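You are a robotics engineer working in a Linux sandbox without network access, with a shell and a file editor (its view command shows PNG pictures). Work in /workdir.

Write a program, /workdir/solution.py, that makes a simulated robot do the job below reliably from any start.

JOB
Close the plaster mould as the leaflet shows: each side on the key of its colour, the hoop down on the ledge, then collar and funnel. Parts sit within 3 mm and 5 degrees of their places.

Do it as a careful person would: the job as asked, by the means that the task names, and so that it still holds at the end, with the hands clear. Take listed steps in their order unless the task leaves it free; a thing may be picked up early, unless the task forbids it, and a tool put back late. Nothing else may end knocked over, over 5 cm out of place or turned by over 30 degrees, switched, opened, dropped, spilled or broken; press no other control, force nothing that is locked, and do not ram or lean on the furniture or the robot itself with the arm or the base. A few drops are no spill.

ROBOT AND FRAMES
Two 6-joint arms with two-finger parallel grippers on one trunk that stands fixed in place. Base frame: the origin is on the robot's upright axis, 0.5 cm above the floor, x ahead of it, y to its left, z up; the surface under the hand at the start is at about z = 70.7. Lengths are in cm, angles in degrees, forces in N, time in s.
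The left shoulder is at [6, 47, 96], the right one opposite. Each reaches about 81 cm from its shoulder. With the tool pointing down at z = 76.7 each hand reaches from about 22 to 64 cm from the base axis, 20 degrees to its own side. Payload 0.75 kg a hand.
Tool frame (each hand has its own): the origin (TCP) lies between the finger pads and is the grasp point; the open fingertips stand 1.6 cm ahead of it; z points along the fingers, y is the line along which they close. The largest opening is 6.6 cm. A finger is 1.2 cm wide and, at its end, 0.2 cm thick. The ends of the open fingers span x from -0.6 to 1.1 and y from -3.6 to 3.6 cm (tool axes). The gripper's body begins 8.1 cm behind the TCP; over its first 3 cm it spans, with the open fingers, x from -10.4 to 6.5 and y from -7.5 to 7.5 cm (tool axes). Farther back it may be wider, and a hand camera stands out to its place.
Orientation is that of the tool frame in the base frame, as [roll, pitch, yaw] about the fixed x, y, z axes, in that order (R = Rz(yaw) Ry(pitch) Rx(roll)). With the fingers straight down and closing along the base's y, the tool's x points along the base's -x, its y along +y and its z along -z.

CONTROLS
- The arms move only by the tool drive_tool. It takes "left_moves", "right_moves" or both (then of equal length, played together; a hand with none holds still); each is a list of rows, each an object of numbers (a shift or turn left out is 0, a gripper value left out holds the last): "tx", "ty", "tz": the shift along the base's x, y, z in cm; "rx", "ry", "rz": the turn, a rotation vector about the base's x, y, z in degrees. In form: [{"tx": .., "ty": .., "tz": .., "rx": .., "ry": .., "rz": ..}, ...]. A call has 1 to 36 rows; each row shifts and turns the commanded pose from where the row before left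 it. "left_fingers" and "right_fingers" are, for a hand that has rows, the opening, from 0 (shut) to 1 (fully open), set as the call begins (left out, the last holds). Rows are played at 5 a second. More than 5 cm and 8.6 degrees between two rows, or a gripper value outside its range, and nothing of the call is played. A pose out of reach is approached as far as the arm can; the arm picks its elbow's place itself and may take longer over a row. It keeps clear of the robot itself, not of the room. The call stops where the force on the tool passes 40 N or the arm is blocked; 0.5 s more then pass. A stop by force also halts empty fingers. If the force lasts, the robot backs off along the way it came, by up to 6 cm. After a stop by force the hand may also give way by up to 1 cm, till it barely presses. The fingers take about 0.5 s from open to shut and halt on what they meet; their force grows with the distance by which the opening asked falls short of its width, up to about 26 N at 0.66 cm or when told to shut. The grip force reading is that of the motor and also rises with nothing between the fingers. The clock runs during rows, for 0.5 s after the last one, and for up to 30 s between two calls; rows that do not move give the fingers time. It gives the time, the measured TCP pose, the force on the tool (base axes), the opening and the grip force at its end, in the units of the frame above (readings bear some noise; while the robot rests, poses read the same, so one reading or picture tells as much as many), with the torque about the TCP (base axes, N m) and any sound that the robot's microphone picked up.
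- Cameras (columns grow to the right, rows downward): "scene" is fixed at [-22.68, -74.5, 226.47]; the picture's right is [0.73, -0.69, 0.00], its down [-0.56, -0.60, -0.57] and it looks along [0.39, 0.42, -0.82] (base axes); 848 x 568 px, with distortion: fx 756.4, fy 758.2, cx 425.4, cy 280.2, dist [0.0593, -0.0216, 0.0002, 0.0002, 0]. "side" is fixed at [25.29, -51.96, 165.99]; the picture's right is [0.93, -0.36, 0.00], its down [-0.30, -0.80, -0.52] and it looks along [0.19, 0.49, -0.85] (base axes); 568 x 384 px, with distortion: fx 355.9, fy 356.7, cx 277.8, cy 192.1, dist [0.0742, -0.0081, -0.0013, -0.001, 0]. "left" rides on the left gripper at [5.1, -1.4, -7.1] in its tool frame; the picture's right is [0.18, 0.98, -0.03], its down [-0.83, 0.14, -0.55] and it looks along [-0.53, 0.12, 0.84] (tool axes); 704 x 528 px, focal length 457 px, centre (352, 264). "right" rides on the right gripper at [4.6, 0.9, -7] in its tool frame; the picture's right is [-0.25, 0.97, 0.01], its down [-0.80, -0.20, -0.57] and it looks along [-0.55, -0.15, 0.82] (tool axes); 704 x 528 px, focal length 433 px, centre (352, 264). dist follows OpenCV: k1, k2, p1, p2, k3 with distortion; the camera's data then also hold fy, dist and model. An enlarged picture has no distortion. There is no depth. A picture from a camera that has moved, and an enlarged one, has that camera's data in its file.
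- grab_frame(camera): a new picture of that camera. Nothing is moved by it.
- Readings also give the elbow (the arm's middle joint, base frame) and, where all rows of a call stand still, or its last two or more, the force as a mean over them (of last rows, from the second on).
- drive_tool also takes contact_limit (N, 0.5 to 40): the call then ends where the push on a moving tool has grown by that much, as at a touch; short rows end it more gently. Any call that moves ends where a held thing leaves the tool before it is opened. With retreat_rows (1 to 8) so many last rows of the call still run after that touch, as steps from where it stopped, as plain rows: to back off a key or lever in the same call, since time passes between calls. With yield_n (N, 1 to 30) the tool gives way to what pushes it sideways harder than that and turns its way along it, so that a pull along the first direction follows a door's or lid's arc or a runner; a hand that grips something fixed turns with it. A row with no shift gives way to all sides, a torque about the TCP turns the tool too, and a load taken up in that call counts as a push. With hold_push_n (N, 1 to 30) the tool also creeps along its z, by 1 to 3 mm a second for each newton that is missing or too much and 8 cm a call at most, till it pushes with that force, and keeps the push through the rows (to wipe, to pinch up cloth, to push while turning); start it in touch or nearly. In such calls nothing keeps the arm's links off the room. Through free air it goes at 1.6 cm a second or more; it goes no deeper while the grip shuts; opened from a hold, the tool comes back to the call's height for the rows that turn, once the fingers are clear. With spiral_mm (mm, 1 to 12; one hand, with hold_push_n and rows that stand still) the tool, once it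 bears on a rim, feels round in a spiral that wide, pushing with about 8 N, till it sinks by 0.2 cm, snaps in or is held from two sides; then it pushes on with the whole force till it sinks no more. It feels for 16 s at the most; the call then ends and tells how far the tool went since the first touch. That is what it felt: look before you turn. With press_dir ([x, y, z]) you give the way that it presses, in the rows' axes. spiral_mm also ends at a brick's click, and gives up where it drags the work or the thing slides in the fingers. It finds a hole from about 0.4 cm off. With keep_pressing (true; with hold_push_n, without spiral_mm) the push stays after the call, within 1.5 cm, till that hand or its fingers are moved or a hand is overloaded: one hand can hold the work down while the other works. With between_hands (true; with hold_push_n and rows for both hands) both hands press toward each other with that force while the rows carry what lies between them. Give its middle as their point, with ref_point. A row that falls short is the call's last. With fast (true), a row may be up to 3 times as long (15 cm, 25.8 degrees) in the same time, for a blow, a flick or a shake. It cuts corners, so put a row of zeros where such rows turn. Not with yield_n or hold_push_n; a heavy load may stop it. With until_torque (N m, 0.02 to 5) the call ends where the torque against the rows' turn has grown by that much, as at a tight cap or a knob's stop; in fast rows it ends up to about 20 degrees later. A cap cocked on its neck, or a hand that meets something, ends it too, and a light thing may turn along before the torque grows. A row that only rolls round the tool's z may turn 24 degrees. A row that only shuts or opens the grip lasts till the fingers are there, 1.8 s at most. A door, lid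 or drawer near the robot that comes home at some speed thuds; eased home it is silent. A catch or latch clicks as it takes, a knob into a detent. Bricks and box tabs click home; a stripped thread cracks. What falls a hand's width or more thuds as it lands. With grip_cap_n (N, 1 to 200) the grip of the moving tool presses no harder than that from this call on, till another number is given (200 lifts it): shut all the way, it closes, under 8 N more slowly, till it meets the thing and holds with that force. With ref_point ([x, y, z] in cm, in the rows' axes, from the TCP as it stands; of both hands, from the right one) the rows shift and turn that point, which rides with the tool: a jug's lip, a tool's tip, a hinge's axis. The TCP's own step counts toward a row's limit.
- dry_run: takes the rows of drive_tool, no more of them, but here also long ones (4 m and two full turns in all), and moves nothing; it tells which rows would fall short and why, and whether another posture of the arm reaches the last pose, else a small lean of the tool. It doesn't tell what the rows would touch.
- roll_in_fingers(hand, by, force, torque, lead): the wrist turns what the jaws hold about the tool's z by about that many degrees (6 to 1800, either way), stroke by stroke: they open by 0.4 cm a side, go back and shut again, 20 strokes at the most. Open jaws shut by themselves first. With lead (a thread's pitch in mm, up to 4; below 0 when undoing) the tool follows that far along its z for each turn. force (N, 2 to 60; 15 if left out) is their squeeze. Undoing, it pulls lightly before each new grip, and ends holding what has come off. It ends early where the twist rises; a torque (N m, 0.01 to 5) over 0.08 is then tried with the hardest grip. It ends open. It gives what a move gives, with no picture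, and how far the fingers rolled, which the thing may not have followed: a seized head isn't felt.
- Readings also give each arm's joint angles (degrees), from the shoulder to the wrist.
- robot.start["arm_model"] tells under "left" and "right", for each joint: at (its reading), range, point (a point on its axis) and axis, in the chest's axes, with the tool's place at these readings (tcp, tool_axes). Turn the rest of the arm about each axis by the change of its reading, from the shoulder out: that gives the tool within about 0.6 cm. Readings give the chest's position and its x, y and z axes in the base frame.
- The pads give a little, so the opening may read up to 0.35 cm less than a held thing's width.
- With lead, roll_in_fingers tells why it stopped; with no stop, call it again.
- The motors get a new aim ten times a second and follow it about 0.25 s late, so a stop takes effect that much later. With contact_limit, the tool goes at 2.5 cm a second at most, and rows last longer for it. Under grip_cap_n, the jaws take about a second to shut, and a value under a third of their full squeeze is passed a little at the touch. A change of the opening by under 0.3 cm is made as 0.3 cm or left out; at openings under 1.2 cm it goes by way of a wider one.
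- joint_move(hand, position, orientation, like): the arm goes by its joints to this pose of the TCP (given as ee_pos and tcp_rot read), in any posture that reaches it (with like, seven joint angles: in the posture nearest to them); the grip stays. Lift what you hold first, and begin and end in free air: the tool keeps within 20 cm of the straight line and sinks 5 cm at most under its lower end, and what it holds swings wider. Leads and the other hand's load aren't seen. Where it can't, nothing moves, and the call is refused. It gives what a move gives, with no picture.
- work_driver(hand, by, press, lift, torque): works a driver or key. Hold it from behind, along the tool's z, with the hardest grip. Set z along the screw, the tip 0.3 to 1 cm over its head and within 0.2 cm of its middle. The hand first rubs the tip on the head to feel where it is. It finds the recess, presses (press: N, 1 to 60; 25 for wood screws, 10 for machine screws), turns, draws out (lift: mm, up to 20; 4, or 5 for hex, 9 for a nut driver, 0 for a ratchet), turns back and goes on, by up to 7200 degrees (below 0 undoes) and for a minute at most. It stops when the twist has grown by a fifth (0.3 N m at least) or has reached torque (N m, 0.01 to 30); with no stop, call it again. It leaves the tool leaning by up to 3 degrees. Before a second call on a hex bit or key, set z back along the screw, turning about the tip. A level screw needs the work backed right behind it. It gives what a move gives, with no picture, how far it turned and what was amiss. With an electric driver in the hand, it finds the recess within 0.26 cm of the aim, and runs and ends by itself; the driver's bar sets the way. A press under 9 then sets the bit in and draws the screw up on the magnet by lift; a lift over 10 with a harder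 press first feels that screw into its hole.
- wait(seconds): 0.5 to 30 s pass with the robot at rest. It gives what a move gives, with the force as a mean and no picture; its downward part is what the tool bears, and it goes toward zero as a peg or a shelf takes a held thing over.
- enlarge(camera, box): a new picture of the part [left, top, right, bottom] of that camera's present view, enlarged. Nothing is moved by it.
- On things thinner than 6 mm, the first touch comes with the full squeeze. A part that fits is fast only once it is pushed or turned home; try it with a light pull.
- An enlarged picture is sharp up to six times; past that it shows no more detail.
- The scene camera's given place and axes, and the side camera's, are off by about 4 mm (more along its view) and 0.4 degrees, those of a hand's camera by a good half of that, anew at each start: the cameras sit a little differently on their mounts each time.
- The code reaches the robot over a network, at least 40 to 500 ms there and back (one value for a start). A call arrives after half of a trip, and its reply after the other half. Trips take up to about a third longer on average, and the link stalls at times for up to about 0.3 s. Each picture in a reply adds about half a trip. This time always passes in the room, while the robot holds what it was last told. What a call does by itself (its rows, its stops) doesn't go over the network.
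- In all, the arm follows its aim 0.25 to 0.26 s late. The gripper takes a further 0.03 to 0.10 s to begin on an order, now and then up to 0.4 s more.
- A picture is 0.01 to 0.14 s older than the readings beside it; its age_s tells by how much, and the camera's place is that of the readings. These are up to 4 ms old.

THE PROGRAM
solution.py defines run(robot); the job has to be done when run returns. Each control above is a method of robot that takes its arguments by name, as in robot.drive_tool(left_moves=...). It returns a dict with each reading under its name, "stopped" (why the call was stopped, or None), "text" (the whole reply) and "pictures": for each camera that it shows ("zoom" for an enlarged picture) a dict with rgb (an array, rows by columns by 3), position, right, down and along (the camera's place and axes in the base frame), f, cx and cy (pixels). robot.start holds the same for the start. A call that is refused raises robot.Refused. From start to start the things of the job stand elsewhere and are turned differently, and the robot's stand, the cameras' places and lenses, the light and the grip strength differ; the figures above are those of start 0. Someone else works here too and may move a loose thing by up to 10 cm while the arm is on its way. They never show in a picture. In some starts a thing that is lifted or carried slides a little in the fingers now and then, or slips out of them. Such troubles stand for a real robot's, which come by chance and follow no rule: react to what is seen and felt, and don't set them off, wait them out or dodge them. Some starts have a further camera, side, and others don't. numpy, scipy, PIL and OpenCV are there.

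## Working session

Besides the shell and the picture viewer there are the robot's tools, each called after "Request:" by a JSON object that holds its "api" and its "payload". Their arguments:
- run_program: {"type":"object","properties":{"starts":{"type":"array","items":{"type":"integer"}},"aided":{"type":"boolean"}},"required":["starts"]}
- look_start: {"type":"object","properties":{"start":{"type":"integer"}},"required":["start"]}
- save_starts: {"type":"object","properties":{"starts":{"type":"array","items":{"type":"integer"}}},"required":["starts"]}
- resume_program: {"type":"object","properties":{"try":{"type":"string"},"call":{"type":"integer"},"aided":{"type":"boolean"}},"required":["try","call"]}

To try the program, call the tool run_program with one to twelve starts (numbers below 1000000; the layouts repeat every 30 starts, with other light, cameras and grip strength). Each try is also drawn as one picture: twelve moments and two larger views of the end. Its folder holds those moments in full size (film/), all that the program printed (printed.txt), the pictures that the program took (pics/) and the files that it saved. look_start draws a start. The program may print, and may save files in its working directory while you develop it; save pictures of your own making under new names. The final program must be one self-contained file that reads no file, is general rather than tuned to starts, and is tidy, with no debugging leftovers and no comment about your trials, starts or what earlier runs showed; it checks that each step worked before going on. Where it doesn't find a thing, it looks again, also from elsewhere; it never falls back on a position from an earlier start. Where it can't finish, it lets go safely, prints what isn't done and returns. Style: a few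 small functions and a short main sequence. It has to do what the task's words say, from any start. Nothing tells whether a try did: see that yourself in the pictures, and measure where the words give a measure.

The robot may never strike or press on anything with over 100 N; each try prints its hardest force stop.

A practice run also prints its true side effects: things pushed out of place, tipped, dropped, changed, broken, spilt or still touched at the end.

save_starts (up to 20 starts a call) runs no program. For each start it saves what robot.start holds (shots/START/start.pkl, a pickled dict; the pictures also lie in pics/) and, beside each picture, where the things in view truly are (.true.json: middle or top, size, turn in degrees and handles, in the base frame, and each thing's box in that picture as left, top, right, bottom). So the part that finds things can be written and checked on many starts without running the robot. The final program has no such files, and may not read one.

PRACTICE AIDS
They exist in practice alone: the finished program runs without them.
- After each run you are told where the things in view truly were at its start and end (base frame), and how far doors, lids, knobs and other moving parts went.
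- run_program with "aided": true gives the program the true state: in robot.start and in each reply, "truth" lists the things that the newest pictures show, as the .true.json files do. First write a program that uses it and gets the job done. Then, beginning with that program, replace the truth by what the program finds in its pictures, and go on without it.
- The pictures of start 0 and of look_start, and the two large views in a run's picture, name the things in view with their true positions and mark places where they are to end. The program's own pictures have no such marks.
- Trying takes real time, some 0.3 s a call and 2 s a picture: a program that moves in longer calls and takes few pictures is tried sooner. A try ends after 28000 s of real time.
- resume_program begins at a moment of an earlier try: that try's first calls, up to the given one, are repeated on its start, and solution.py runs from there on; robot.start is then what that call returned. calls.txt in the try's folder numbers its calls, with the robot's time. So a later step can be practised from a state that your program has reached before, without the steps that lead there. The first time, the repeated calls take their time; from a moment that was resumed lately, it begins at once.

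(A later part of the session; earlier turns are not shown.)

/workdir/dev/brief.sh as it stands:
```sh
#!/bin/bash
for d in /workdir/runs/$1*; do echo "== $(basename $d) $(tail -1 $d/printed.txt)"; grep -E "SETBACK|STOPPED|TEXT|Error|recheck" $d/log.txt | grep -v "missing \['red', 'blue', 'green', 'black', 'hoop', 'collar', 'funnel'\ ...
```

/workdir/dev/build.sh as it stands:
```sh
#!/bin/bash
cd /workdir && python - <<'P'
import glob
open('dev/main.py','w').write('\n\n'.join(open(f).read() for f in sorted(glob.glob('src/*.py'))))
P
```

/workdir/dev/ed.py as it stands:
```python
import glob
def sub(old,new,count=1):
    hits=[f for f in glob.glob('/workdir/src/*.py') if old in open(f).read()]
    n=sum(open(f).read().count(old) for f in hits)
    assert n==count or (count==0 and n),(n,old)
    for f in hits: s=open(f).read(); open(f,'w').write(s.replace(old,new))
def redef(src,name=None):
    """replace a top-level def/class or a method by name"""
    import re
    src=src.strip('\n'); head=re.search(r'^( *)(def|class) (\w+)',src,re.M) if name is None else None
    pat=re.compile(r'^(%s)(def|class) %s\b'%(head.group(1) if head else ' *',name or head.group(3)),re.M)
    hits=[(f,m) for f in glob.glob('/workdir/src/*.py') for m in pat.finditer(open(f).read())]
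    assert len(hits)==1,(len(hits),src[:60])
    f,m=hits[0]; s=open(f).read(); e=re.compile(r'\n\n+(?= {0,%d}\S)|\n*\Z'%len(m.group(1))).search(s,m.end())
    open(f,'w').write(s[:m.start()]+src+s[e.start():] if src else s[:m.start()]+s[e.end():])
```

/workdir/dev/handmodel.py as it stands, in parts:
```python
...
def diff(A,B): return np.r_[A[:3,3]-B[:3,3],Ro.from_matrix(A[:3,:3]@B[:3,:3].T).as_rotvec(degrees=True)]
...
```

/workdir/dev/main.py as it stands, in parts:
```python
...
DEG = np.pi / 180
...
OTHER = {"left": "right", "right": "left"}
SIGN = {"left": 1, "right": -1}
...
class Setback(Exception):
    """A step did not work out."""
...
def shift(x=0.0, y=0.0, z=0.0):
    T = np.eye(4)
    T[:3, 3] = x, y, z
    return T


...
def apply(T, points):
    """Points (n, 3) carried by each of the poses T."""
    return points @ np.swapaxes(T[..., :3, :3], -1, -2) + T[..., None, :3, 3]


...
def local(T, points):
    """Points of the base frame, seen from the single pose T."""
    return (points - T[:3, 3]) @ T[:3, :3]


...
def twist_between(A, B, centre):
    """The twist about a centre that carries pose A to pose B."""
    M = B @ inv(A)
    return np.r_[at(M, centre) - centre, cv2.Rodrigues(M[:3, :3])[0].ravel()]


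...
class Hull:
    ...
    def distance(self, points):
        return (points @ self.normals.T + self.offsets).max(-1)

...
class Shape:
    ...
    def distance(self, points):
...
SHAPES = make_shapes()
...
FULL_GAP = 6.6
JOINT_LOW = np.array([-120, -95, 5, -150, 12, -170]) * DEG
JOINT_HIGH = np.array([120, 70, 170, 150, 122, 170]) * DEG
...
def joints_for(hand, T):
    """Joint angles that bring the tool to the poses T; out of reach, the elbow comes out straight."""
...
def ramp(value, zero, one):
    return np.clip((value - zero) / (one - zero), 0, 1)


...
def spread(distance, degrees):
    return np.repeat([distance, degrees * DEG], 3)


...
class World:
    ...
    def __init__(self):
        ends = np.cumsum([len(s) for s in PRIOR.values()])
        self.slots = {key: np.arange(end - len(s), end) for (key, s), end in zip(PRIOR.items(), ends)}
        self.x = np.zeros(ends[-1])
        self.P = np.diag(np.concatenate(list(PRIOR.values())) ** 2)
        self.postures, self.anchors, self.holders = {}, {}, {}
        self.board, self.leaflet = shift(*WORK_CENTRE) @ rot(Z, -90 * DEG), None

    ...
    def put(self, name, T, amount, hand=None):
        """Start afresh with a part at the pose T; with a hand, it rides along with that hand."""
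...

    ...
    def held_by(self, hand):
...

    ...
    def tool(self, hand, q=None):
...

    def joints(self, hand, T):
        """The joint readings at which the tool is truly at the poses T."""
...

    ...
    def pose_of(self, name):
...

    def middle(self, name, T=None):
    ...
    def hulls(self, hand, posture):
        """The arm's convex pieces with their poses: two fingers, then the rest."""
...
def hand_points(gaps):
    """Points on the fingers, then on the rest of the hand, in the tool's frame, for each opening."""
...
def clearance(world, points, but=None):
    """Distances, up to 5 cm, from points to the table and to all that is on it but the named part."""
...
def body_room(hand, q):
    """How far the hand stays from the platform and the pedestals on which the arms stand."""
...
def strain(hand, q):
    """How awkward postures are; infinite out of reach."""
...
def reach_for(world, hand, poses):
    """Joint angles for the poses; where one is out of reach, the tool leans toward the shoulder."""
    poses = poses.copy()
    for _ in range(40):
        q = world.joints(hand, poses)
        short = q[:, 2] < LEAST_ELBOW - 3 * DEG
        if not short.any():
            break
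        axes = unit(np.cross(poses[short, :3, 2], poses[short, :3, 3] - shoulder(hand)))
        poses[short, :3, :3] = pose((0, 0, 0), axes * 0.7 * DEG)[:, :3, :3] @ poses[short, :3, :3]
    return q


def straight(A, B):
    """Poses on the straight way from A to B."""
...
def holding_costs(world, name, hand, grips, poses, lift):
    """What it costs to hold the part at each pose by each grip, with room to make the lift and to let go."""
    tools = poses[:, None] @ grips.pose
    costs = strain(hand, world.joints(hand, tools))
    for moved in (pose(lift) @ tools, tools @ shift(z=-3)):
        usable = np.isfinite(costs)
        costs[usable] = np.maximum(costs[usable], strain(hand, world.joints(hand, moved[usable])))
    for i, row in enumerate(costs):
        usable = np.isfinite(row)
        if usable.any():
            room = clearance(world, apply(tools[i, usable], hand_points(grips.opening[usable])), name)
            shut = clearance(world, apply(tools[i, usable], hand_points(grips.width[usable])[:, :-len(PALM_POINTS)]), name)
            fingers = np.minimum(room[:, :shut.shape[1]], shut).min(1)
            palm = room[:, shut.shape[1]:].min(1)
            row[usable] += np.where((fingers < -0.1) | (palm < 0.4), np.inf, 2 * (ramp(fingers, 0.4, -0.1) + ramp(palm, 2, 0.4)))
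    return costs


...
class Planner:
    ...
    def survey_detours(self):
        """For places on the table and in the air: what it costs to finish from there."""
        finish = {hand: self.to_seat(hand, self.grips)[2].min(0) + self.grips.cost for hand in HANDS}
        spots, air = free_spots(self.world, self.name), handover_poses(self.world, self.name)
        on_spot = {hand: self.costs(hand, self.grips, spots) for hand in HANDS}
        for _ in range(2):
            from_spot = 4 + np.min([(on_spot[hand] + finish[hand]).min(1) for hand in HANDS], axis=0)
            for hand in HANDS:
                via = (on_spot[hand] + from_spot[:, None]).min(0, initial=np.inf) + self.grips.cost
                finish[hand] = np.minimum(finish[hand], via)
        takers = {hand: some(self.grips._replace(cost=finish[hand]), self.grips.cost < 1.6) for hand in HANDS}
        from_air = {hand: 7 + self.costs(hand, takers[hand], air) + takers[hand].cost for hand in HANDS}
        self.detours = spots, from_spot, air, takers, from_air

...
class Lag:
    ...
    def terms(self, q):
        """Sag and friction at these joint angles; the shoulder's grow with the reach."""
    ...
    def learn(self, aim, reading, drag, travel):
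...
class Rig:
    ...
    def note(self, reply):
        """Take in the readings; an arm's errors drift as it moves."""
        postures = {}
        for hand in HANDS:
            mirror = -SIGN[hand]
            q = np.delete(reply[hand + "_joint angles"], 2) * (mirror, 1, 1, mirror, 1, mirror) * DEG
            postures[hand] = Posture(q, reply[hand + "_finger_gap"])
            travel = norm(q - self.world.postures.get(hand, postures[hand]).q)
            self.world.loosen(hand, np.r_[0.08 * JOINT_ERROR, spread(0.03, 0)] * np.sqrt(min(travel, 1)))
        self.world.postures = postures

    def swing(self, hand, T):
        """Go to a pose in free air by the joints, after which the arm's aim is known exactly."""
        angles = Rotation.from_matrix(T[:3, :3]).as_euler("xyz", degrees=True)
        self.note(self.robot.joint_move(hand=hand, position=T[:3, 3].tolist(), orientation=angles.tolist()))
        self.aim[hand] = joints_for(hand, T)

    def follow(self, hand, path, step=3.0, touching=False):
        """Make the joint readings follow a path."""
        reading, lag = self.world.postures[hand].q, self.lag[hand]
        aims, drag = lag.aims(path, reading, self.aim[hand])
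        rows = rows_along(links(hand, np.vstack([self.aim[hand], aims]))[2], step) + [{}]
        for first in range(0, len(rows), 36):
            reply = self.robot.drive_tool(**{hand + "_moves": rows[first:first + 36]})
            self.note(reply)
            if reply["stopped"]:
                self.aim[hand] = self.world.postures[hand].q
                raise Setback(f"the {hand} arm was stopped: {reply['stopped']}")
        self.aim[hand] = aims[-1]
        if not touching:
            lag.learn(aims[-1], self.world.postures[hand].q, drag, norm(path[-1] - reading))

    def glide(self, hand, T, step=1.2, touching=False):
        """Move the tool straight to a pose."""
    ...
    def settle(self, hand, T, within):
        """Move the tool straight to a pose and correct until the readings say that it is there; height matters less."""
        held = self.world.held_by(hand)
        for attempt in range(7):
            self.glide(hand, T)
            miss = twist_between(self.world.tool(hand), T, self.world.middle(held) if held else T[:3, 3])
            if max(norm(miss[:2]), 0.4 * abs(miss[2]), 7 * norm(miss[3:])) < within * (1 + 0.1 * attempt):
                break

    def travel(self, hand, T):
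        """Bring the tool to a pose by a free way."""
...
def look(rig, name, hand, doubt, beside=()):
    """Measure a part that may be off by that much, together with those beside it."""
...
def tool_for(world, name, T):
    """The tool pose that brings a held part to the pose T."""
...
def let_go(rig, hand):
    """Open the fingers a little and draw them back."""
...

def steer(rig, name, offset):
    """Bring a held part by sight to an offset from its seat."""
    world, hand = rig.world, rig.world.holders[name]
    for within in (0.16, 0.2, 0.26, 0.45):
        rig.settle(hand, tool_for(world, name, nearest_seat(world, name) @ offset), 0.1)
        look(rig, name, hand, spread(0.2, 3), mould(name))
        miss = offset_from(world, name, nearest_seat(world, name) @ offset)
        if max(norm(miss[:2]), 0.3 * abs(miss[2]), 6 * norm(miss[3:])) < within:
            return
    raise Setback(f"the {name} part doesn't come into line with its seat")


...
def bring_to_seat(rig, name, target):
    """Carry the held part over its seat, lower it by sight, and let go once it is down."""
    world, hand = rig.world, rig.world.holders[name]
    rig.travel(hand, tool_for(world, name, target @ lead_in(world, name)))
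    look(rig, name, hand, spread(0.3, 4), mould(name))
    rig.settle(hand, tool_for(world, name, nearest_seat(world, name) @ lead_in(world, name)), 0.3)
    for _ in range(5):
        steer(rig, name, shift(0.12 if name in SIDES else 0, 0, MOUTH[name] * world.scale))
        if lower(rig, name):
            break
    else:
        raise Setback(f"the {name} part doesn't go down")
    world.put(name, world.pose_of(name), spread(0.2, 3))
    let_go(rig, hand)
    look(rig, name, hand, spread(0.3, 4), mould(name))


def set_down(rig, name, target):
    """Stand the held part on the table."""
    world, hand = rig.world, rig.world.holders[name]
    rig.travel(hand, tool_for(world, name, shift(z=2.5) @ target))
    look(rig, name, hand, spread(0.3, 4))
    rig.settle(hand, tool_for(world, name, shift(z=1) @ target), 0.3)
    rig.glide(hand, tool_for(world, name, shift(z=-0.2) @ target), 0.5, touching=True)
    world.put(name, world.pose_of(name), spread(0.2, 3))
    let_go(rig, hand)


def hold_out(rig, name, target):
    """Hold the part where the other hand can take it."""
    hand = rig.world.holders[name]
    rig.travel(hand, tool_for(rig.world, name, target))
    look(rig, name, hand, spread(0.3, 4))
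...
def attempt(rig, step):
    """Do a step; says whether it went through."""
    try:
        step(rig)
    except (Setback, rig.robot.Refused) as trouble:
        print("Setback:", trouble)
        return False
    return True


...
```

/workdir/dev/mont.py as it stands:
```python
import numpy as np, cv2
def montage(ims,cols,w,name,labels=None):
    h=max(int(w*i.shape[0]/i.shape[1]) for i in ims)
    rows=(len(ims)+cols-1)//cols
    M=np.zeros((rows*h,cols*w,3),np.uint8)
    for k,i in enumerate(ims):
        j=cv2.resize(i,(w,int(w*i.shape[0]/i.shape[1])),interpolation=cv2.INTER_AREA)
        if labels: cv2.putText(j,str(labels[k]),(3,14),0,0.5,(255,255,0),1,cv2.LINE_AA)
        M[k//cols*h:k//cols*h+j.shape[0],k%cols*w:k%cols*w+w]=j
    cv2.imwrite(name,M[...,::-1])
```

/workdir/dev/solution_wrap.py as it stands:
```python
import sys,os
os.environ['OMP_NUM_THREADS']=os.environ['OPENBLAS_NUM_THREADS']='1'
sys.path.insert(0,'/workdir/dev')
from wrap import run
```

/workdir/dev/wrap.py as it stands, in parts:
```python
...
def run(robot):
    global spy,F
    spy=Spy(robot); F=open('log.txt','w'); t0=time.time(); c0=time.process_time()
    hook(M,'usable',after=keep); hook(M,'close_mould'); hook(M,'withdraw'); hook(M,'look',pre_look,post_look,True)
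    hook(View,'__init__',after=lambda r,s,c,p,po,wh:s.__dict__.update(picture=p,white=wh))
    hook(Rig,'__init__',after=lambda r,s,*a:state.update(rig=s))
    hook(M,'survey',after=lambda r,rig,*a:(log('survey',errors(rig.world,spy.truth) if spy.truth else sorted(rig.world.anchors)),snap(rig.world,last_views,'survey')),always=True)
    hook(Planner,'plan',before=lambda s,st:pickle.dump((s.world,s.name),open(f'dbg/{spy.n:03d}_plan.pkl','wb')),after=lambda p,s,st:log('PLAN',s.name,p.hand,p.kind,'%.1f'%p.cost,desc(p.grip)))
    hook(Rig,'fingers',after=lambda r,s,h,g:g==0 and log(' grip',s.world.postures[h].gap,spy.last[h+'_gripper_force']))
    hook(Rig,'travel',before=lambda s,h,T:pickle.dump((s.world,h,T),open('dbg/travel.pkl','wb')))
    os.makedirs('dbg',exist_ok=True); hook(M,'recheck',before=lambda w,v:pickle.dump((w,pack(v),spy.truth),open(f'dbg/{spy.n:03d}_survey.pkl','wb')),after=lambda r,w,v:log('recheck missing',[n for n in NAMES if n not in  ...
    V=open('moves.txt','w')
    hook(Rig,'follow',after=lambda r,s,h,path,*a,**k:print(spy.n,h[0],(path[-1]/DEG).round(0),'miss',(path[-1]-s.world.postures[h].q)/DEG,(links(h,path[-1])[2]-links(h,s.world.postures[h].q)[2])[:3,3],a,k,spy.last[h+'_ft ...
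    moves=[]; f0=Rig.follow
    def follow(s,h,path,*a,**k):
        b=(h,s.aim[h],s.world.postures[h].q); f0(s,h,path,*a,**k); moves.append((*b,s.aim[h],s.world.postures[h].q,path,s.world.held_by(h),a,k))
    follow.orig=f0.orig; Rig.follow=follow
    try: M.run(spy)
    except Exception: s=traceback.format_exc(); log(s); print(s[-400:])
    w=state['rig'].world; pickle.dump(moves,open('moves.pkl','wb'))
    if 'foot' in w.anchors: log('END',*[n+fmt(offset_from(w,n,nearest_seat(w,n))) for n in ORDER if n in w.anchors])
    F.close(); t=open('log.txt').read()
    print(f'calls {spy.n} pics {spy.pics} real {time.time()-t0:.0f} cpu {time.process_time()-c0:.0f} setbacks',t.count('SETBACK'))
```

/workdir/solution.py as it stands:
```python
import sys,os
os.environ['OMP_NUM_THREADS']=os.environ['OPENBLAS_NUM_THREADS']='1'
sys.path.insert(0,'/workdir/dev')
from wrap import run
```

```bash
cd /workdir && export OMP_NUM_THREADS=1 OPENBLAS_NUM_THREADS=1; python - <<'P'
import sys; sys.path.insert(0,'dev')
from ed import *
sub('''        self.postures, self.anchors, self.holders = {}, {}, {}
''','''        self.postures, self.anchors, self.holders, self.mishaps = {}, {}, {}, []
''')
sub('''    costs = strain(hand, world.joints(hand, tools))
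''','''    q = world.joints(hand, tools)
    costs = strain(hand, q)
''')
sub('''ramp(palm, 2, 0.4)))
    return costs
''','''ramp(palm, 2, 0.4)))
    return costs + sum(2 * ramp(norm(q - postures[hand].q, axis=-1), 0.8, 0.2) for postures in world.mishaps)
''')
sub('''        print("Setback:", trouble)
''','''        print("Setback:", trouble)
        rig.world.mishaps.append(rig.world.postures)
''')
redef('''
def smooth(path):
    return np.abs(np.diff(path, axis=0)).max() < 20 * DEG


def rise(world, hand, q, height):
    """Joint angles that lift the tool from a posture; a wrist that can't follow stays as it is."""
    T = world.tool(hand, q)
    leg = np.vstack([q, reach_for(world, hand, straight(T, shift(z=max(height - T[2, 3], 0)) @ T)[1:])])
    if not smooth(leg):
        leg[:, 3:] = q[3:]
    return leg


def route(world, hand, goal):
    """Joint angles that go up, across and down to the goal, no higher than is needed to keep clear."""
    start, held = world.postures[hand], world.held_by(hand)
    A, B = world.tool(hand), world.tool(hand, goal)
    body, other_arm = hand_points(start.gap), world.hulls(OTHER[hand], world.postures[OTHER[hand]])
    if held:
        body = np.vstack([body, apply(inv(A) @ world.pose_of(held), SHAPES[held].skin * world.scale)])

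    def room(path):
        points = apply(world.tool(hand, path), body)
        gaps = [hull.distance(local(T, points)) for hull, T in other_arm]
        return np.minimum(np.min(gaps + [clearance(world, points, held)], axis=(0, 2)), body_room(hand, path))

    best = (-0.5, None)
    for height in min(A[2, 3], B[2, 3]) + np.arange(0, 32, 1.5):
        up, down = rise(world, hand, start.q, height), rise(world, hand, goal, height)
        spare = min(leg.min() - min(leg[0] - 0.25, 0.6) for leg in (room(up), room(down)))
        swing = np.linspace(up[-1], down[-1], 40)
        direct = world.tool(hand, swing)
        direct[:, :3, 3] = np.linspace(direct[0, :3, 3], direct[-1, :3, 3], 40)
        gone = np.linspace(0, norm(twist_between(direct[0], direct[-1], direct[0, :3, 3]) / spread(1, 10)), 40)
        for across in (reach_for(world, hand, direct), swing):
            path = np.vstack([up, across, down[::-1]])
            if smooth(path):
                have = room(across)
                ends = np.maximum(have[[0, -1]] - 0.3, min(0.25 * gone[-1] - 1, 1.2))
                need = np.minimum(np.minimum(ends[0] + 0.1 * gone, ends[1] + 0.1 * gone[::-1]), 2.0)
                best = max(best, (min(spare, (have - need).min()), path), key=lambda option: option[0])
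            if best[0] >= 0:
                return best[1]
    if best[1] is None:
        raise Setback(f"the {hand} arm has no free way")
    return best[1]
''','route')
sub('''@ poses[short, :3, :3]
    return q
''','''@ poses[short, :3, :3]
    return q.clip(JOINT_LOW - 4 * DEG, JOINT_HIGH + 3 * DEG)
''')
sub('''            if reply["stopped"]:
                self.aim[hand] = self.world.postures[hand].q
                raise Setback(f"the {hand} arm was stopped: {reply['stopped']}")
''','''            reading = self.world.postures[hand].q
            if reply["stopped"] or "out of reach" in reply["text"]:
                self.aim[hand] = reading if reply["stopped"] else reading + lag.terms(reading)[0]
                raise Setback(f"the {hand} arm didn't get there: {reply['stopped'] or 'out of reach'}")
''')
sub('''        reading, lag = self.world.postures[hand].q, self.lag[hand]
        aims, drag = lag.aims(path, reading, self.aim[hand])
''','''        start, lag = self.world.postures[hand].q, self.lag[hand]
        aims, drag = lag.aims(path, start, self.aim[hand])
''')
sub('lag.learn(aims[-1], self.world.postures[hand].q, drag, norm(path[-1] - reading))','lag.learn(aims[-1], reading, drag, norm(path[-1] - start))')
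sub('''            if max(norm(miss[:2]), 0.4 * abs(miss[2]), 7 * norm(miss[3:])) < within * (1 + 0.1 * attempt):
                break
''','''            off = max(norm(miss[:2]), 0.4 * abs(miss[2]), 7 * norm(miss[3:]))
            if off < within * (1 + 0.1 * attempt):
                break
            if attempt > 1 and off > 0.8:
                raise Setback(f"something holds the {hand} hand back")
''')
sub('''            mirror = -SIGN[hand]
            q = np.delete(reply[hand + "_joint angles"], 2) * (mirror, 1, 1, mirror, 1, mirror) * DEG
''','''            q = np.delete(reply[hand + "_joint angles"], 2) * JOINT_SENSE[hand] * DEG
''')
sub('''JOINT_LOW = ''','''JOINT_SENSE = {"left": np.array([-1, 1, 1, -1, 1, -1]), "right": np.ones(6)}
JOINT_LOW = ''')
sub('''        self.note(self.robot.joint_move(hand=hand, position=T[:3, 3].tolist(), orientation=angles.tolist()))
''','''        like = np.insert(joints_for(hand, T) * JOINT_SENSE[hand] / DEG, 2, 0)
        self.note(self.robot.joint_move(hand=hand, position=T[:3, 3].tolist(), orientation=angles.tolist(),
                                        like=like.tolist()))
''')
redef('''
def set_down(rig, name, target):
    """Stand the held part on the table, and let go once it is seen to be down."""
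    world, hand = rig.world, rig.world.holders[name]
    rig.travel(hand, tool_for(world, name, shift(z=2.5) @ target))
    look(rig, name, hand, spread(0.3, 4))
    rig.settle(hand, tool_for(world, name, shift(z=1) @ target), 0.3)
    for within in (0.3, 0.4, 0.8):
        rig.glide(hand, tool_for(world, name, shift(z=-0.2) @ target), 0.5, touching=True)
        look(rig, name, hand, spread(0.2, 3))
        miss = twist_between(target, world.pose_of(name), world.middle(name))
        if max(miss[2], 4 * norm(miss[3:5])) < within:
            return release(rig, name)
    raise Setback(f"the {name} part doesn't come to rest on the table")
''')
sub('''def steer(''','''def release(rig, name):
    """Leave a held part where it rests."""
    hand = rig.world.holders[name]
    rig.world.put(name, rig.world.pose_of(name), spread(0.2, 3))
    let_go(rig, hand)


def steer(''')
sub('''    world.put(name, world.pose_of(name), spread(0.2, 3))
    let_go(rig, hand)
    look(''','''    release(rig, name)
    look(''')
sub('''            from_spot = 4 + np.min(''','''            from_spot = detour + np.min(''')
sub('''        for _ in range(2):
            from_spot''','''        detour = np.where(local(self.world.board, self.world.middle(self.name, spots))[:, 1] < -12, 6, 4)
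        for _ in range(2):
            from_spot''')
P
dev/build.sh; cmp solution.py dev/solution_wrap.py
```

```text
(no output)
```

Request:
{"api": "run_program", "payload": {"starts": [49,50,55,56,67,121,65,59], "aided": true}}

```text
start 49: the program ran to its end; ended at 862 s after 348 calls; force stops 0; side effects: none; picture: runs/020_start49/film.png
truly, at the start (base frame, cm): red-striped mould side middle [50.0, -11.2, 76.4], turned -63.0 degrees; blue-striped mould side middle [40.6, 0.1, 73.3], turned 82.0 degrees; green-striped mould side middle [51.7, -17.7, 76.4], turned 150.0 degrees; black-striped mould side middle [50.2, 18.9, 76.4], turned 94.0 degrees; mould hoop middle [53.8, 37.6, 73.3], turned 128.0 degrees; mould collar middle [63.6, -18.3, 73.7], turned -100.0 degrees; slip funnel middle [53.6, -31.1, 75.2], turned -176.0 degrees; mould foot middle [58.7, 3.7, 74.0], turned -88.0 degrees; grey project board middle [58.7, 3.7, 71.9], turned -88.0 degrees
truly, at the end (base frame, cm): red-striped mould side middle [38.9, -8.2, 73.2], turned 172.0 degrees; blue-striped mould side middle [40.6, 0.8, 73.3], turned 71.0 degrees; green-striped mould side middle [51.7, -17.7, 76.4], turned 150.0 degrees; black-striped mould side middle [50.2, 18.9, 76.4], turned 94.0 degrees; mould hoop middle [53.8, 37.6, 73.3], turned 128.0 degrees; mould collar middle [63.6, -18.3, 73.7], turned -100.0 degrees; slip funnel middle [53.6, -31.1, 75.2], turned -176.0 degrees; mould foot middle [58.7, 3.7, 74.0], turned -88.0 degrees; grey project board middle [58.7, 3.7, 71.9], turned -88.0 degrees
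truly, parts that move: middle desk unit top drawer slides from 0 (shut) to 313 (open) mm: 0 at the start, 0 to 0 on the way, 0 at the end; middle desk unit second drawer slides from 0 (shut) to 313 (open) mm: 45 at the start, 45 to 45 on the way, 45 at the end; middle desk unit third drawer slides from 0 (shut) to 313 (open) mm: 47.9 at the start, 47.9 to 47.9 on the way, 47.9 at the end
Setback: the right arm didn't get there: stopped in row 5 (right hand): the held thing left the tool; the commanded pose is now the measured one
Setback: the red part isn't where it was expected
Setback: no grip brings the red part to its place
Setback: not every part was found
Setback: not every part was found
Setback: not every part was found
Setback: not every part was found
Setback: no grip brings the red part to its place
Not seen in place: red, blue, green, black, hoop, collar, funnel
calls 348 pics 139 real 1109 cpu 483 setbacks 9

start 50: the program ran to its end; ended at 637 s after 419 calls; force stops 0; side effects: none; picture: runs/020_start50/film.png
truly, at the start (base frame, cm): red-striped mould side middle [56.5, -16.1, 76.4], turned -131.0 degrees; blue-striped mould side middle [40.1, -11.1, 76.4], turned -9.0 degrees; green-striped mould side middle [73.0, 20.9, 73.1], turned -135.0 degrees; black-striped mould side middle [55.6, 8.6, 76.4], turned 14.0 degrees; mould hoop middle [50.4, 25.6, 73.2], turned 126.0 degrees; mould collar middle [54.6, -25.7, 73.6], turned -34.0 degrees; slip funnel middle [40.1, -41.4, 74.5], turned -53.0 degrees; mould foot middle [50.6, -2.0, 73.9], turned -94.0 degrees; grey project board middle [50.6, -2.0, 71.8], turned -94.0 degrees; middle desk unit top drawer middle [45.5, -1.1, 60.3], slid to 0.0 (shut 0.0, open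 31.3); leaflet middle [75.8, -13.0, 84.5], turned -95.0 degrees
truly, at the end (base frame, cm): red-striped mould side middle [53.4, -5.0, 78.8], turned -49.0 degrees; blue-striped mould side middle [53.8, 0.8, 78.8], turned 41.0 degrees; green-striped mould side middle [47.9, 1.2, 78.8], turned 131.0 degrees; black-striped mould side middle [47.5, -4.6, 78.8], turned -139.0 degrees; mould hoop middle [50.7, -2.0, 79.0], turned -5.0 degrees; mould collar middle [47.5, -19.2, 73.6], turned -41.0 degrees; slip funnel middle [40.1, -41.4, 74.5], turned -53.0 degrees; mould foot middle [50.6, -1.9, 73.9], turned -94.0 degrees; grey project board middle [50.6, -2.0, 71.8], turned -94.0 degrees
truly, parts that move: middle desk unit top drawer slides from 0 (shut) to 313 (open) mm: 0 at the start, 0 to 0 on the way, 0 at the end; middle desk unit second drawer slides from 0 (shut) to 313 (open) mm: 0 at the start, 0 to 0 on the way, 0 at the end; middle desk unit third drawer slides from 0 (shut) to 313 (open) mm: 0 at the start, 0 to 0 on the way, 0 at the end; middle desk unit fourth drawer slides from 0 (shut) to 313 (open) mm: 0 at the start, 0 to 0 on the way, 0 at the end
Setback: the collar part has moved
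Setback: no grip brings the collar part to its place
Setback: no grip brings the collar part to its place
Setback: no grip brings the collar part to its place
Setback: no grip brings the collar part to its place
Setback: no grip brings the collar part to its place
Setback: no grip brings the collar part to its place
Setback: no grip brings the collar part to its place
Not seen in place: collar, funnel
calls 419 pics 210 real 871 cpu 240 setbacks 8

start 55: the program ran to its end; ended at 460 s after 329 calls; force stops 0; side effects: none; picture: runs/020_start55/film.png
truly, at the start (base frame, cm): red-striped mould side middle [52.0, 14.9, 76.3], turned 118.0 degrees; blue-striped mould side middle [41.2, 13.8, 76.3], turned 162.0 degrees; green-striped mould side middle [36.6, -8.9, 76.3], turned -124.0 degrees; black-striped mould side middle [53.8, -41.7, 73.0], turned -88.0 degrees; mould hoop middle [40.3, 37.7, 73.2], turned -161.0 degrees; mould collar middle [51.6, -21.7, 73.6], turned -176.0 degrees; slip funnel middle [32.8, -32.3, 74.6], turned -85.0 degrees; mould foot middle [47.8, 2.4, 73.9], turned -87.0 degrees; grey project board middle [47.8, 2.4, 71.8], turned -87.0 degrees; middle desk unit top drawer middle [37.2, 2.4, 60.4], slid to 5.5 (shut 0.0, open 31.3)
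truly, at the end (base frame, cm): red-striped mould side middle [50.9, -0.4, 78.7], turned -42.0 degrees; blue-striped mould side middle [50.6, 5.3, 78.7], turned 48.0 degrees; green-striped mould side middle [45.0, 5.0, 78.7], turned 138.0 degrees; black-striped mould side middle [45.2, -0.6, 78.7], turned -132.0 degrees; mould hoop middle [48.0, 2.4, 78.8], turned -177.0 degrees; mould collar middle [47.9, 2.4, 83.3], turned -159.0 degrees; slip funnel middle [47.8, 2.3, 85.9], turned 65.0 degrees; mould foot middle [47.8, 2.4, 73.9], turned -87.0 degrees; grey project board middle [47.8, 2.4, 71.8], turned -87.0 degrees
truly, parts that move: middle desk unit top drawer slides from 0 (shut) to 313 (open) mm: 55 at the start, 55 to 55 on the way, 55 at the end; left desk unit third drawer slides from 0 (shut) to 313 (open) mm: 0 at the start, 0 to 0 on the way, 0 at the end; left desk unit fourth drawer slides from 0 (shut) to 313 (open) mm: 54.7 at the start, 54.7 to 54.7 on the way, 54.7 at the end
The mould is closed.
calls 329 pics 189 real 672 cpu 117 setbacks 0

start 56: the program ran to its end; ended at 754 s after 491 calls; force stops 0; side effects: none; picture: runs/020_start56/film.png
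truly, at the start (base frame, cm): red-striped mould side middle [61.3, 4.3, 76.5], turned 99.0 degrees; blue-striped mould side middle [46.6, -18.7, 76.5], turned -10.0 degrees; green-striped mould side middle [37.8, 10.8, 73.3], turned -61.0 degrees; black-striped mould side middle [61.9, -22.5, 76.5], turned -170.0 degrees; mould hoop middle [57.3, 27.7, 73.3], turned 131.0 degrees; mould collar middle [58.5, -34.1, 73.7], turned -127.0 degrees; slip funnel middle [47.1, -44.2, 75.2], turned -5.0 degrees; mould foot middle [56.4, -9.1, 74.1], turned -95.0 degrees; grey project board middle [56.4, -9.1, 71.9], turned -95.0 degrees
truly, at the end (base frame, cm): red-striped mould side middle [59.0, -12.3, 79.0], turned -50.0 degrees; blue-striped mould side middle [59.5, -6.5, 79.0], turned 40.0 degrees; green-striped mould side middle [53.8, -5.9, 79.0], turned 130.0 degrees; black-striped mould side middle [53.2, -11.7, 79.0], turned -141.0 degrees; mould hoop middle [56.4, -9.1, 79.1], turned 174.0 degrees; mould collar middle [56.3, -9.2, 83.7], turned -61.0 degrees; slip funnel middle [56.2, -9.1, 86.4], turned -88.0 degrees; mould foot middle [56.4, -9.1, 74.1], turned -95.0 degrees; grey project board middle [56.4, -9.1, 71.9], turned -95.0 degrees
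truly, parts that move: middle desk unit top drawer slides from 0 (shut) to 313 (open) mm: 0 at the start, 0 to 0 on the way, 0 at the end; middle desk unit second drawer slides from 0 (shut) to 313 (open) mm: 0 at the start, 0 to 0 on the way, 0 at the end; middle desk unit third drawer slides from 0 (shut) to 313 (open) mm: 55.7 at the start, 55.7 to 55.7 on the way, 55.7 at the end; middle desk unit fourth drawer slides from 0 (shut) to 313 (open) mm: 0 at the start, 0 to 0 on the way, 0 at the end; left desk unit second drawer slides from 0 (shut) to 313 (open) mm: 0 at the start, 0 to 0 on the way, 0 at the end
Setback: the left arm didn't get there: stopped in row 8 (left hand): the held thing left the tool; the commanded pose is now the measured one
Setback: the left arm didn't get there: stopped in row 6 (left hand): the held thing left the tool; the commanded pose is now the measured one
Setback: the right arm didn't get there: stopped in row 6 (right hand): the held thing left the tool; the commanded pose is now the measured one
Setback: the collar part has moved
The mould is closed.
calls 491 pics 263 real 924 cpu 166 setbacks 7

start 67: the program ran to its end; ended at 513 s after 385 calls; force stops 0; side effects: none; picture: runs/020_start67/film.png
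truly, at the start (base frame, cm): red-striped mould side middle [48.4, -10.2, 76.5], turned -90.0 degrees; blue-striped mould side middle [64.4, 8.6, 76.5], turned 80.0 degrees; green-striped mould side middle [35.8, 25.8, 73.3], turned -61.0 degrees; black-striped mould side middle [63.4, 37.9, 76.5], turned -122.0 degrees; mould hoop middle [41.1, 37.2, 73.0], turned 123.0 degrees; mould collar middle [62.0, -6.5, 73.7], turned -75.0 degrees; slip funnel middle [58.7, -23.8, 74.2], turned -70.0 degrees; mould foot middle [57.7, 19.0, 74.0], turned -85.0 degrees; grey project board middle [57.7, 19.0, 71.9], turned -85.0 degrees; middle desk unit top drawer middle [52.5, 19.1, 60.4], slid to 0.0 (shut 0.0, open 31.3); leaflet middle [83.4, 29.2, 84.6], turned -79.0 degrees; middle desk unit second drawer middle [48.7, 18.7, 53.7], slid to 3.46 (shut 0.0, open 31.3)
truly, at the end (base frame, cm): red-striped mould side middle [60.9, 16.2, 79.0], turned -41.0 degrees; blue-striped mould side middle [60.5, 22.1, 79.0], turned 50.0 degrees; green-striped mould side middle [54.5, 21.6, 79.0], turned 140.0 degrees; black-striped mould side middle [55.1, 15.6, 79.0], turned -130.0 degrees; mould hoop middle [57.7, 18.9, 79.2], turned -176.0 degrees; mould collar middle [57.7, 18.8, 83.8], turned -85.0 degrees; slip funnel middle [57.7, 18.7, 86.5], turned -56.0 degrees; mould foot middle [57.7, 19.0, 74.0], turned -85.0 degrees; grey project board middle [57.7, 19.0, 71.9], turned -85.0 degrees
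truly, parts that move: middle desk unit top drawer slides from 0 (shut) to 313 (open) mm: 0 at the start, 0 to 0 on the way, 0 at the end; middle desk unit second drawer slides from 0 (shut) to 313 (open) mm: 34.6 at the start, 34.6 to 34.6 on the way, 34.6 at the end; middle desk unit fourth drawer slides from 0 (shut) to 313 (open) mm: 0 at the start, 0 to 0 on the way, 0 at the end
The mould is closed.
calls 385 pics 225 real 809 cpu 169 setbacks 0

start 121: the program ran to its end; ended at 521 s after 400 calls; force stops 0; side effects: none; picture: runs/020_start121/film.png
truly, at the start (base frame, cm): red-striped mould side middle [42.3, -16.5, 76.4], turned -177.0 degrees; blue-striped mould side middle [60.0, 9.5, 76.4], turned -79.0 degrees; green-striped mould side middle [34.5, 12.6, 73.0], turned 17.0 degrees; black-striped mould side middle [59.3, -22.6, 76.4], turned -86.0 degrees; mould hoop middle [59.0, 27.6, 73.0], turned -117.0 degrees; mould collar middle [62.0, -37.4, 73.4], turned 77.0 degrees; slip funnel middle [46.1, -31.4, 75.0], turned -99.0 degrees; mould foot middle [54.5, -5.7, 73.8], turned -89.0 degrees; grey project board middle [54.5, -5.7, 71.5], turned -89.0 degrees; middle desk unit top drawer middle [49.3, -5.3, 60.0], slid to 0.0 (shut 0.0, open 31.3)
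truly, at the end (base frame, cm): red-striped mould side middle [57.7, -8.7, 79.1], turned -43.0 degrees; blue-striped mould side middle [57.5, -2.5, 79.1], turned 47.0 degrees; green-striped mould side middle [51.3, -2.5, 79.1], turned 137.0 degrees; black-striped mould side middle [51.4, -8.8, 79.1], turned -134.0 degrees; mould hoop middle [54.6, -5.7, 79.3], turned -178.0 degrees; mould collar middle [54.4, -5.6, 84.2], turned 75.0 degrees; slip funnel middle [54.5, -5.6, 87.1], turned 53.0 degrees; mould foot middle [54.5, -5.7, 73.8], turned -88.0 degrees; grey project board middle [54.5, -5.7, 71.5], turned -89.0 degrees
truly, parts that move: middle desk unit top drawer slides from 0 (shut) to 313 (open) mm: 0 at the start, 0 to 0 on the way, 0 at the end; middle desk unit second drawer slides from 0 (shut) to 313 (open) mm: 0 at the start, 0 to 0 on the way, 0 at the end; middle desk unit third drawer slides from 0 (shut) to 313 (open) mm: 0 at the start, 0 to 0 on the way, 0 at the end; middle desk unit fourth drawer slides from 0 (shut) to 313 (open) mm: 48.3 at the start, 48.3 to 48.3 on the way, 48.3 at the end; left desk unit top drawer slides from 0 (shut) to 313 (open) mm: 0 at the start, 0 to 0 on the way, 0 at the end; left desk unit second drawer slides from 0 (shut) to 313 (open) mm: 0 at the start, 0 to 0 on the way, 0 at the end
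Setback: the funnel part isn't where it was expected
The mould is closed.
calls 400 pics 223 real 764 cpu 140 setbacks 1

start 65: the program ran to its end; ended at 572 s after 397 calls; force stops 0; side effects: none; picture: runs/020_start65/film.png
truly, at the start (base frame, cm): red-striped mould side middle [43.4, 13.9, 75.7], turned 6.0 degrees; blue-striped mould side middle [35.1, -2.1, 72.3], turned -172.0 degrees; green-striped mould side middle [45.9, -20.1, 75.7], turned 52.0 degrees; black-striped mould side middle [62.5, -16.3, 75.7], turned 90.0 degrees; mould hoop middle [50.7, 34.5, 72.3], turned 163.0 degrees; mould collar middle [62.4, -35.2, 72.8], turned 151.0 degrees; slip funnel middle [46.1, -35.3, 74.4], turned -79.0 degrees; mould foot middle [53.9, 0.7, 73.2], turned -83.0 degrees; grey project board middle [53.9, 0.7, 70.9], turned -83.0 degrees; middle desk unit top drawer middle [48.7, 0.6, 59.4], slid to 0.0 (shut 0.0, open 31.3)
truly, at the end (base frame, cm): red-striped mould side middle [57.4, -2.0, 78.4], turned -39.0 degrees; blue-striped mould side middle [56.8, 4.1, 78.4], turned 51.0 degrees; green-striped mould side middle [50.5, 3.4, 78.4], turned 141.0 degrees; black-striped mould side middle [51.2, -2.7, 78.4], turned -129.0 degrees; mould hoop middle [54.0, 0.8, 78.5], turned -173.0 degrees; mould collar middle [53.9, 0.8, 83.3], turned 149.0 degrees; slip funnel middle [53.8, 0.9, 86.2], turned 39.0 degrees; mould foot middle [53.9, 0.7, 73.2], turned -83.0 degrees; grey project board middle [53.9, 0.7, 70.9], turned -83.0 degrees
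truly, parts that move: middle desk unit top drawer slides from 0 (shut) to 313 (open) mm: 0 at the start, 0 to 0 on the way, 0 at the end; middle desk unit second drawer slides from 0 (shut) to 313 (open) mm: 0 at the start, 0 to 0 on the way, 0 at the end; middle desk unit third drawer slides from 0 (shut) to 313 (open) mm: 48.9 at the start, 48.9 to 48.9 on the way, 48.9 at the end; left desk unit top drawer slides from 0 (shut) to 313 (open) mm: 29.7 at the start, 29.7 to 29.7 on the way, 29.7 at the end; left desk unit second drawer slides from 0 (shut) to 313 (open) mm: 46.3 at the start, 46.3 to 46.3 on the way, 46.3 at the end; left desk unit third drawer slides from 0 (shut) to 313 (open) mm: 0 at the start, 0 to 0 on the way, 0 at the end
Setback: the fingers didn't close on the blue part
Setback: the fingers didn't close on the blue part
The mould is closed.
calls 397 pics 215 real 789 cpu 148 setbacks 2

start 59: the program ran to its end; ended at 497 s after 366 calls; force stops 0; side effects: none; picture: runs/020_start59/film.png
truly, at the start (base frame, cm): red-striped mould side middle [56.6, 14.9, 77.2], turned 33.0 degrees; blue-striped mould side middle [47.2, -25.3, 77.2], turned -144.0 degrees; green-striped mould side middle [43.8, 10.0, 77.2], turned 61.0 degrees; black-striped mould side middle [37.1, -10.9, 73.9], turned 157.0 degrees; mould hoop middle [56.8, 30.1, 74.1], turned -140.0 degrees; mould collar middle [60.8, -39.4, 74.5], turned 60.0 degrees; slip funnel middle [47.0, -36.3, 76.0], turned 150.0 degrees; mould foot middle [55.7, -3.9, 74.8], turned -89.0 degrees; grey project board middle [55.7, -3.9, 72.7], turned -89.0 degrees; middle desk unit top drawer middle [50.5, -3.5, 61.2], slid to 0.0 (shut 0.0, open 31.3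)
truly, at the end (base frame, cm): red-striped mould side middle [58.7, -6.8, 79.7], turned -44.0 degrees; blue-striped mould side middle [58.6, -0.9, 79.7], turned 46.0 degrees; green-striped mould side middle [52.8, -1.0, 79.7], turned 135.0 degrees; black-striped mould side middle [52.9, -6.9, 79.7], turned -134.0 degrees; mould hoop middle [55.8, -4.0, 79.8], turned -179.0 degrees; mould collar middle [55.8, -3.9, 84.3], turned 119.0 degrees; slip funnel middle [55.8, -3.9, 87.1], turned -101.0 degrees; mould foot middle [55.7, -3.9, 74.8], turned -89.0 degrees; grey project board middle [55.7, -3.9, 72.7], turned -89.0 degrees
truly, parts that move: middle desk unit top drawer slides from 0 (shut) to 313 (open) mm: 0 at the start, 0 to 0 on the way, 0 at the end; middle desk unit second drawer slides from 0 (shut) to 313 (open) mm: 0 at the start, 0 to 0 on the way, 0 at the end; middle desk unit third drawer slides from 0 (shut) to 313 (open) mm: 45.7 at the start, 45.7 to 45.7 on the way, 45.7 at the end; left desk unit second drawer slides from 0 (shut) to 313 (open) mm: 0 at the start, 0 to 0 on the way, 0 at the end; left desk unit third drawer slides from 0 (shut) to 313 (open) mm: 0 at the start, 0 to 0 on the way, 0 at the end
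The mould is closed.
calls 366 pics 209 real 731 cpu 132 setbacks 0
```

```bash
cd /workdir && export OMP_NUM_THREADS=1 OPENBLAS_NUM_THREADS=1; dev/brief.sh 020 12 | cut -c1-130; ls runs/020_start50/dbg/*plan* runs/020_start49/dbg/*plan* | tr '\n' ' ' | sed 's/runs.020_start//g; s/.dbg//g; s/_plan.pkl//g'; grep -A14 "collar part has moved" runs/020_start50/log.txt | cut -c1-200 | head -6
```

```text
== 020_start121 calls 400 pics 223 real 764 cpu 140 setbacks 1
[329 429s] SETBACK look the funnel part isn't where it was expected
[353 457s] recheck missing []
== 020_start49 calls 348 pics 139 real 1109 cpu 483 setbacks 9
[29 50s] STOPPED drive_tool stopped in row 5 (right hand): the held thing left the tool; the commanded pose is now the measured on
[29 50s] SETBACK follow the right arm didn't get there: stopped in row 5 (right hand): the held thing left the tool; the commanded
[33 52s] SETBACK look the red part isn't where it was expected
[57 84s] recheck missing ['red']
[67 106s] recheck missing ['red']
[73 148s] SETBACK look the red part isn't where it was expected
[96 180s] recheck missing ['red']
[106 202s] recheck missing ['red']
[106 202s] SETBACK plan no grip brings the red part to its place
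[128 257s] recheck missing ['red']
[138 278s] recheck missing ['red']
[148 310s] recheck missing ['red']
== 020_start50 calls 419 pics 210 real 871 cpu 240 setbacks 8
[262 341s] SETBACK close_mould the collar part has moved
[285 366s] recheck missing []
[285 366s] SETBACK plan no grip brings the collar part to its place
[307 410s] recheck missing []
[307 410s] SETBACK plan no grip brings the collar part to its place
[329 454s] recheck missing []
[329 454s] SETBACK plan no grip brings the collar part to its place
[351 498s] recheck missing []
[351 498s] SETBACK plan no grip brings the collar part to its place
[373 538s] recheck missing []
[373 538s] SETBACK plan no grip brings the collar part to its place
[395 577s] recheck missing []
== 020_start55 calls 329 pics 189 real 672 cpu 117 setbacks 0
== 020_start56 calls 491 pics 263 real 924 cpu 166 setbacks 7
[224 352s] STOPPED drive_tool stopped in row 8 (left hand): the held thing left the tool; the commanded pose is now the measured o
[224 352s] SETBACK follow the left arm didn't get there: stopped in row 8 (left hand): the held thing left the tool; the commanded
[228 354s] SETBACK look the hoop part isn't in the fingers
[252 386s] recheck missing ['hoop']
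[270 420s] STOPPED drive_tool stopped in row 6 (left hand): the held thing left the tool; the commanded pose is now the measured o
[270 420s] SETBACK follow the left arm didn't get there: stopped in row 6 (left hand): the held thing left the tool; the commanded
[274 422s] SETBACK look the hoop part isn't where it was expected
[298 456s] recheck missing ['hoop']
[311 486s] STOPPED drive_tool stopped in row 6 (right hand): the held thing left the tool; the commanded pose is now the measured 
[311 486s] SETBACK follow the right arm didn't get there: stopped in row 6 (right hand): the held thing left the tool; the command
[315 489s] SETBACK look the hoop part isn't in the fingers
[339 524s] recheck missing ['hoop']
== 020_start59 calls 366 pics 209 real 731 cpu 132 setbacks 0
== 020_start65 calls 397 pics 215 real 789 cpu 148 setbacks 2
[65 106s] SETBACK close_mould the fingers didn't close on the blue part
[89 132s] recheck missing []
[101 167s] SETBACK close_mould the fingers didn't close on the blue part
[125 195s] recheck missing []
== 020_start67 calls 385 pics 225 real 809 cpu 169 setbacks 0
49/012 49/028 49/067 49/106 49/346 50/012 50/029 50/048 50/064 50/087 50/102 50/106 50/124 50/152 50/169 50/180 50/195 50/217 50/232 50/251 50/285 50/307 50/329 50/351 50/373 50/395 50/417 [262 341s] SETBACK close_mould the collar part has moved
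[285 366s] recheck missing []
[285 366s] survey  red:0.04/0/0 blue:0.03/0/-1 gree:0.08/0/-0 blac:0.15/0/-0 hoop:0.10/0/-0 coll:7.72/2/0 funn:0.19/-0/0 foot:0.30/0/-0
[285 366s] SETBACK plan no grip brings the collar part to its place
[307 410s] recheck missing []
[307 410s] survey  red:0.06/0/0 blue:0.03/0/-1 gree:0.08/0/0 blac:0.16/1/-0 hoop:0.10/0/-0 coll:7.75/2/0 funn:0.22/-0/0 foot:0.27/1/-0
```

```bash
cd /workdir && export OMP_NUM_THREADS=1 OPENBLAS_NUM_THREADS=1; cat dev/see.py dev/t_survey.py; grep -B4 "collar part has moved" runs/020_start50/log.txt | cut -c1-200; python dev/see.py 020_start50 262 285
```

```text
import sys,glob,cv2,numpy as np
d=sorted(glob.glob(f'/workdir/runs/*{sys.argv[1]}'))[-1]
ims=[cv2.imread(f) for n in sys.argv[2:] for f in glob.glob(f'{d}/dbg/{int(n):03d}_*.jpg')]
W=max(i.shape[1] for i in ims); M=np.vstack([np.pad(i,((0,0),(0,W-i.shape[1]),(0,0))) for i in ims])
k=min(1,1500/W); cv2.imwrite('/workdir/v/a.jpg',cv2.resize(M,None,fx=k,fy=k,interpolation=cv2.INTER_AREA))
import sys,pickle; sys.path.insert(0,'dev')
from dbg import *
from mont import montage
w,p,truth=pickle.load(open(f'{rundir(sys.argv[1])}/dbg/{int(sys.argv[2]):03d}_survey.pkl','rb')); views=unpack(p)
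trace('candidates',lambda a,r:f'{a[2]} '+' '.join('%.2f@%s'%(s,w.middle(a[2],T).round(0)) for s,T in r))
if len(sys.argv)>4: trace('likely_places',lambda a,r:f'{a[2]} {np.array(r).reshape(-1,3)[:,:2].round(0).tolist()}'); trace('refine',lambda a,r:'%s %.2f@%s'%(a[2],r[0],w.middle(a[2],r[1]).round(0)))
recheck(w,views); find_parts(w,views,len(sys.argv)>3 and sys.argv[3]=='1'); w.fit(views)
if truth: print(errors(w,truth))
for n in w.anchors: print(n,' '.join('%.2f/%.1f'%rate(w,[v],n) for v in views))
montage([overlay(w,v) for v in views],4,400,'v/a.jpg',[v.camera for v in views])
[251 325s]  look hoop risile 0.76/1.3 chg (-0.01 -0.01 -0.03|0.1 -0.0 -0.1) seat (-0.01 -0.09 0.03|0.2 0.3 0.0)  hoop:0.07/0/-1
[251 325s] PLAN collar right seat 0.7 L20 C0 b48 z1.1 w3.00 cam-
[258 338s]  look collar scleri 0.79/2.0 chg (0.00 0.00 -0.00|-0.1 0.0 0.3)  coll:0.13/0/0
[262 341s]  look collar scleri 0.36/0.8 chg (0.45 -3.80 -3.79|-4.5 -7.4 16.0)  coll:8.43/9/0
[262 341s] SETBACK close_mould the collar part has moved
```

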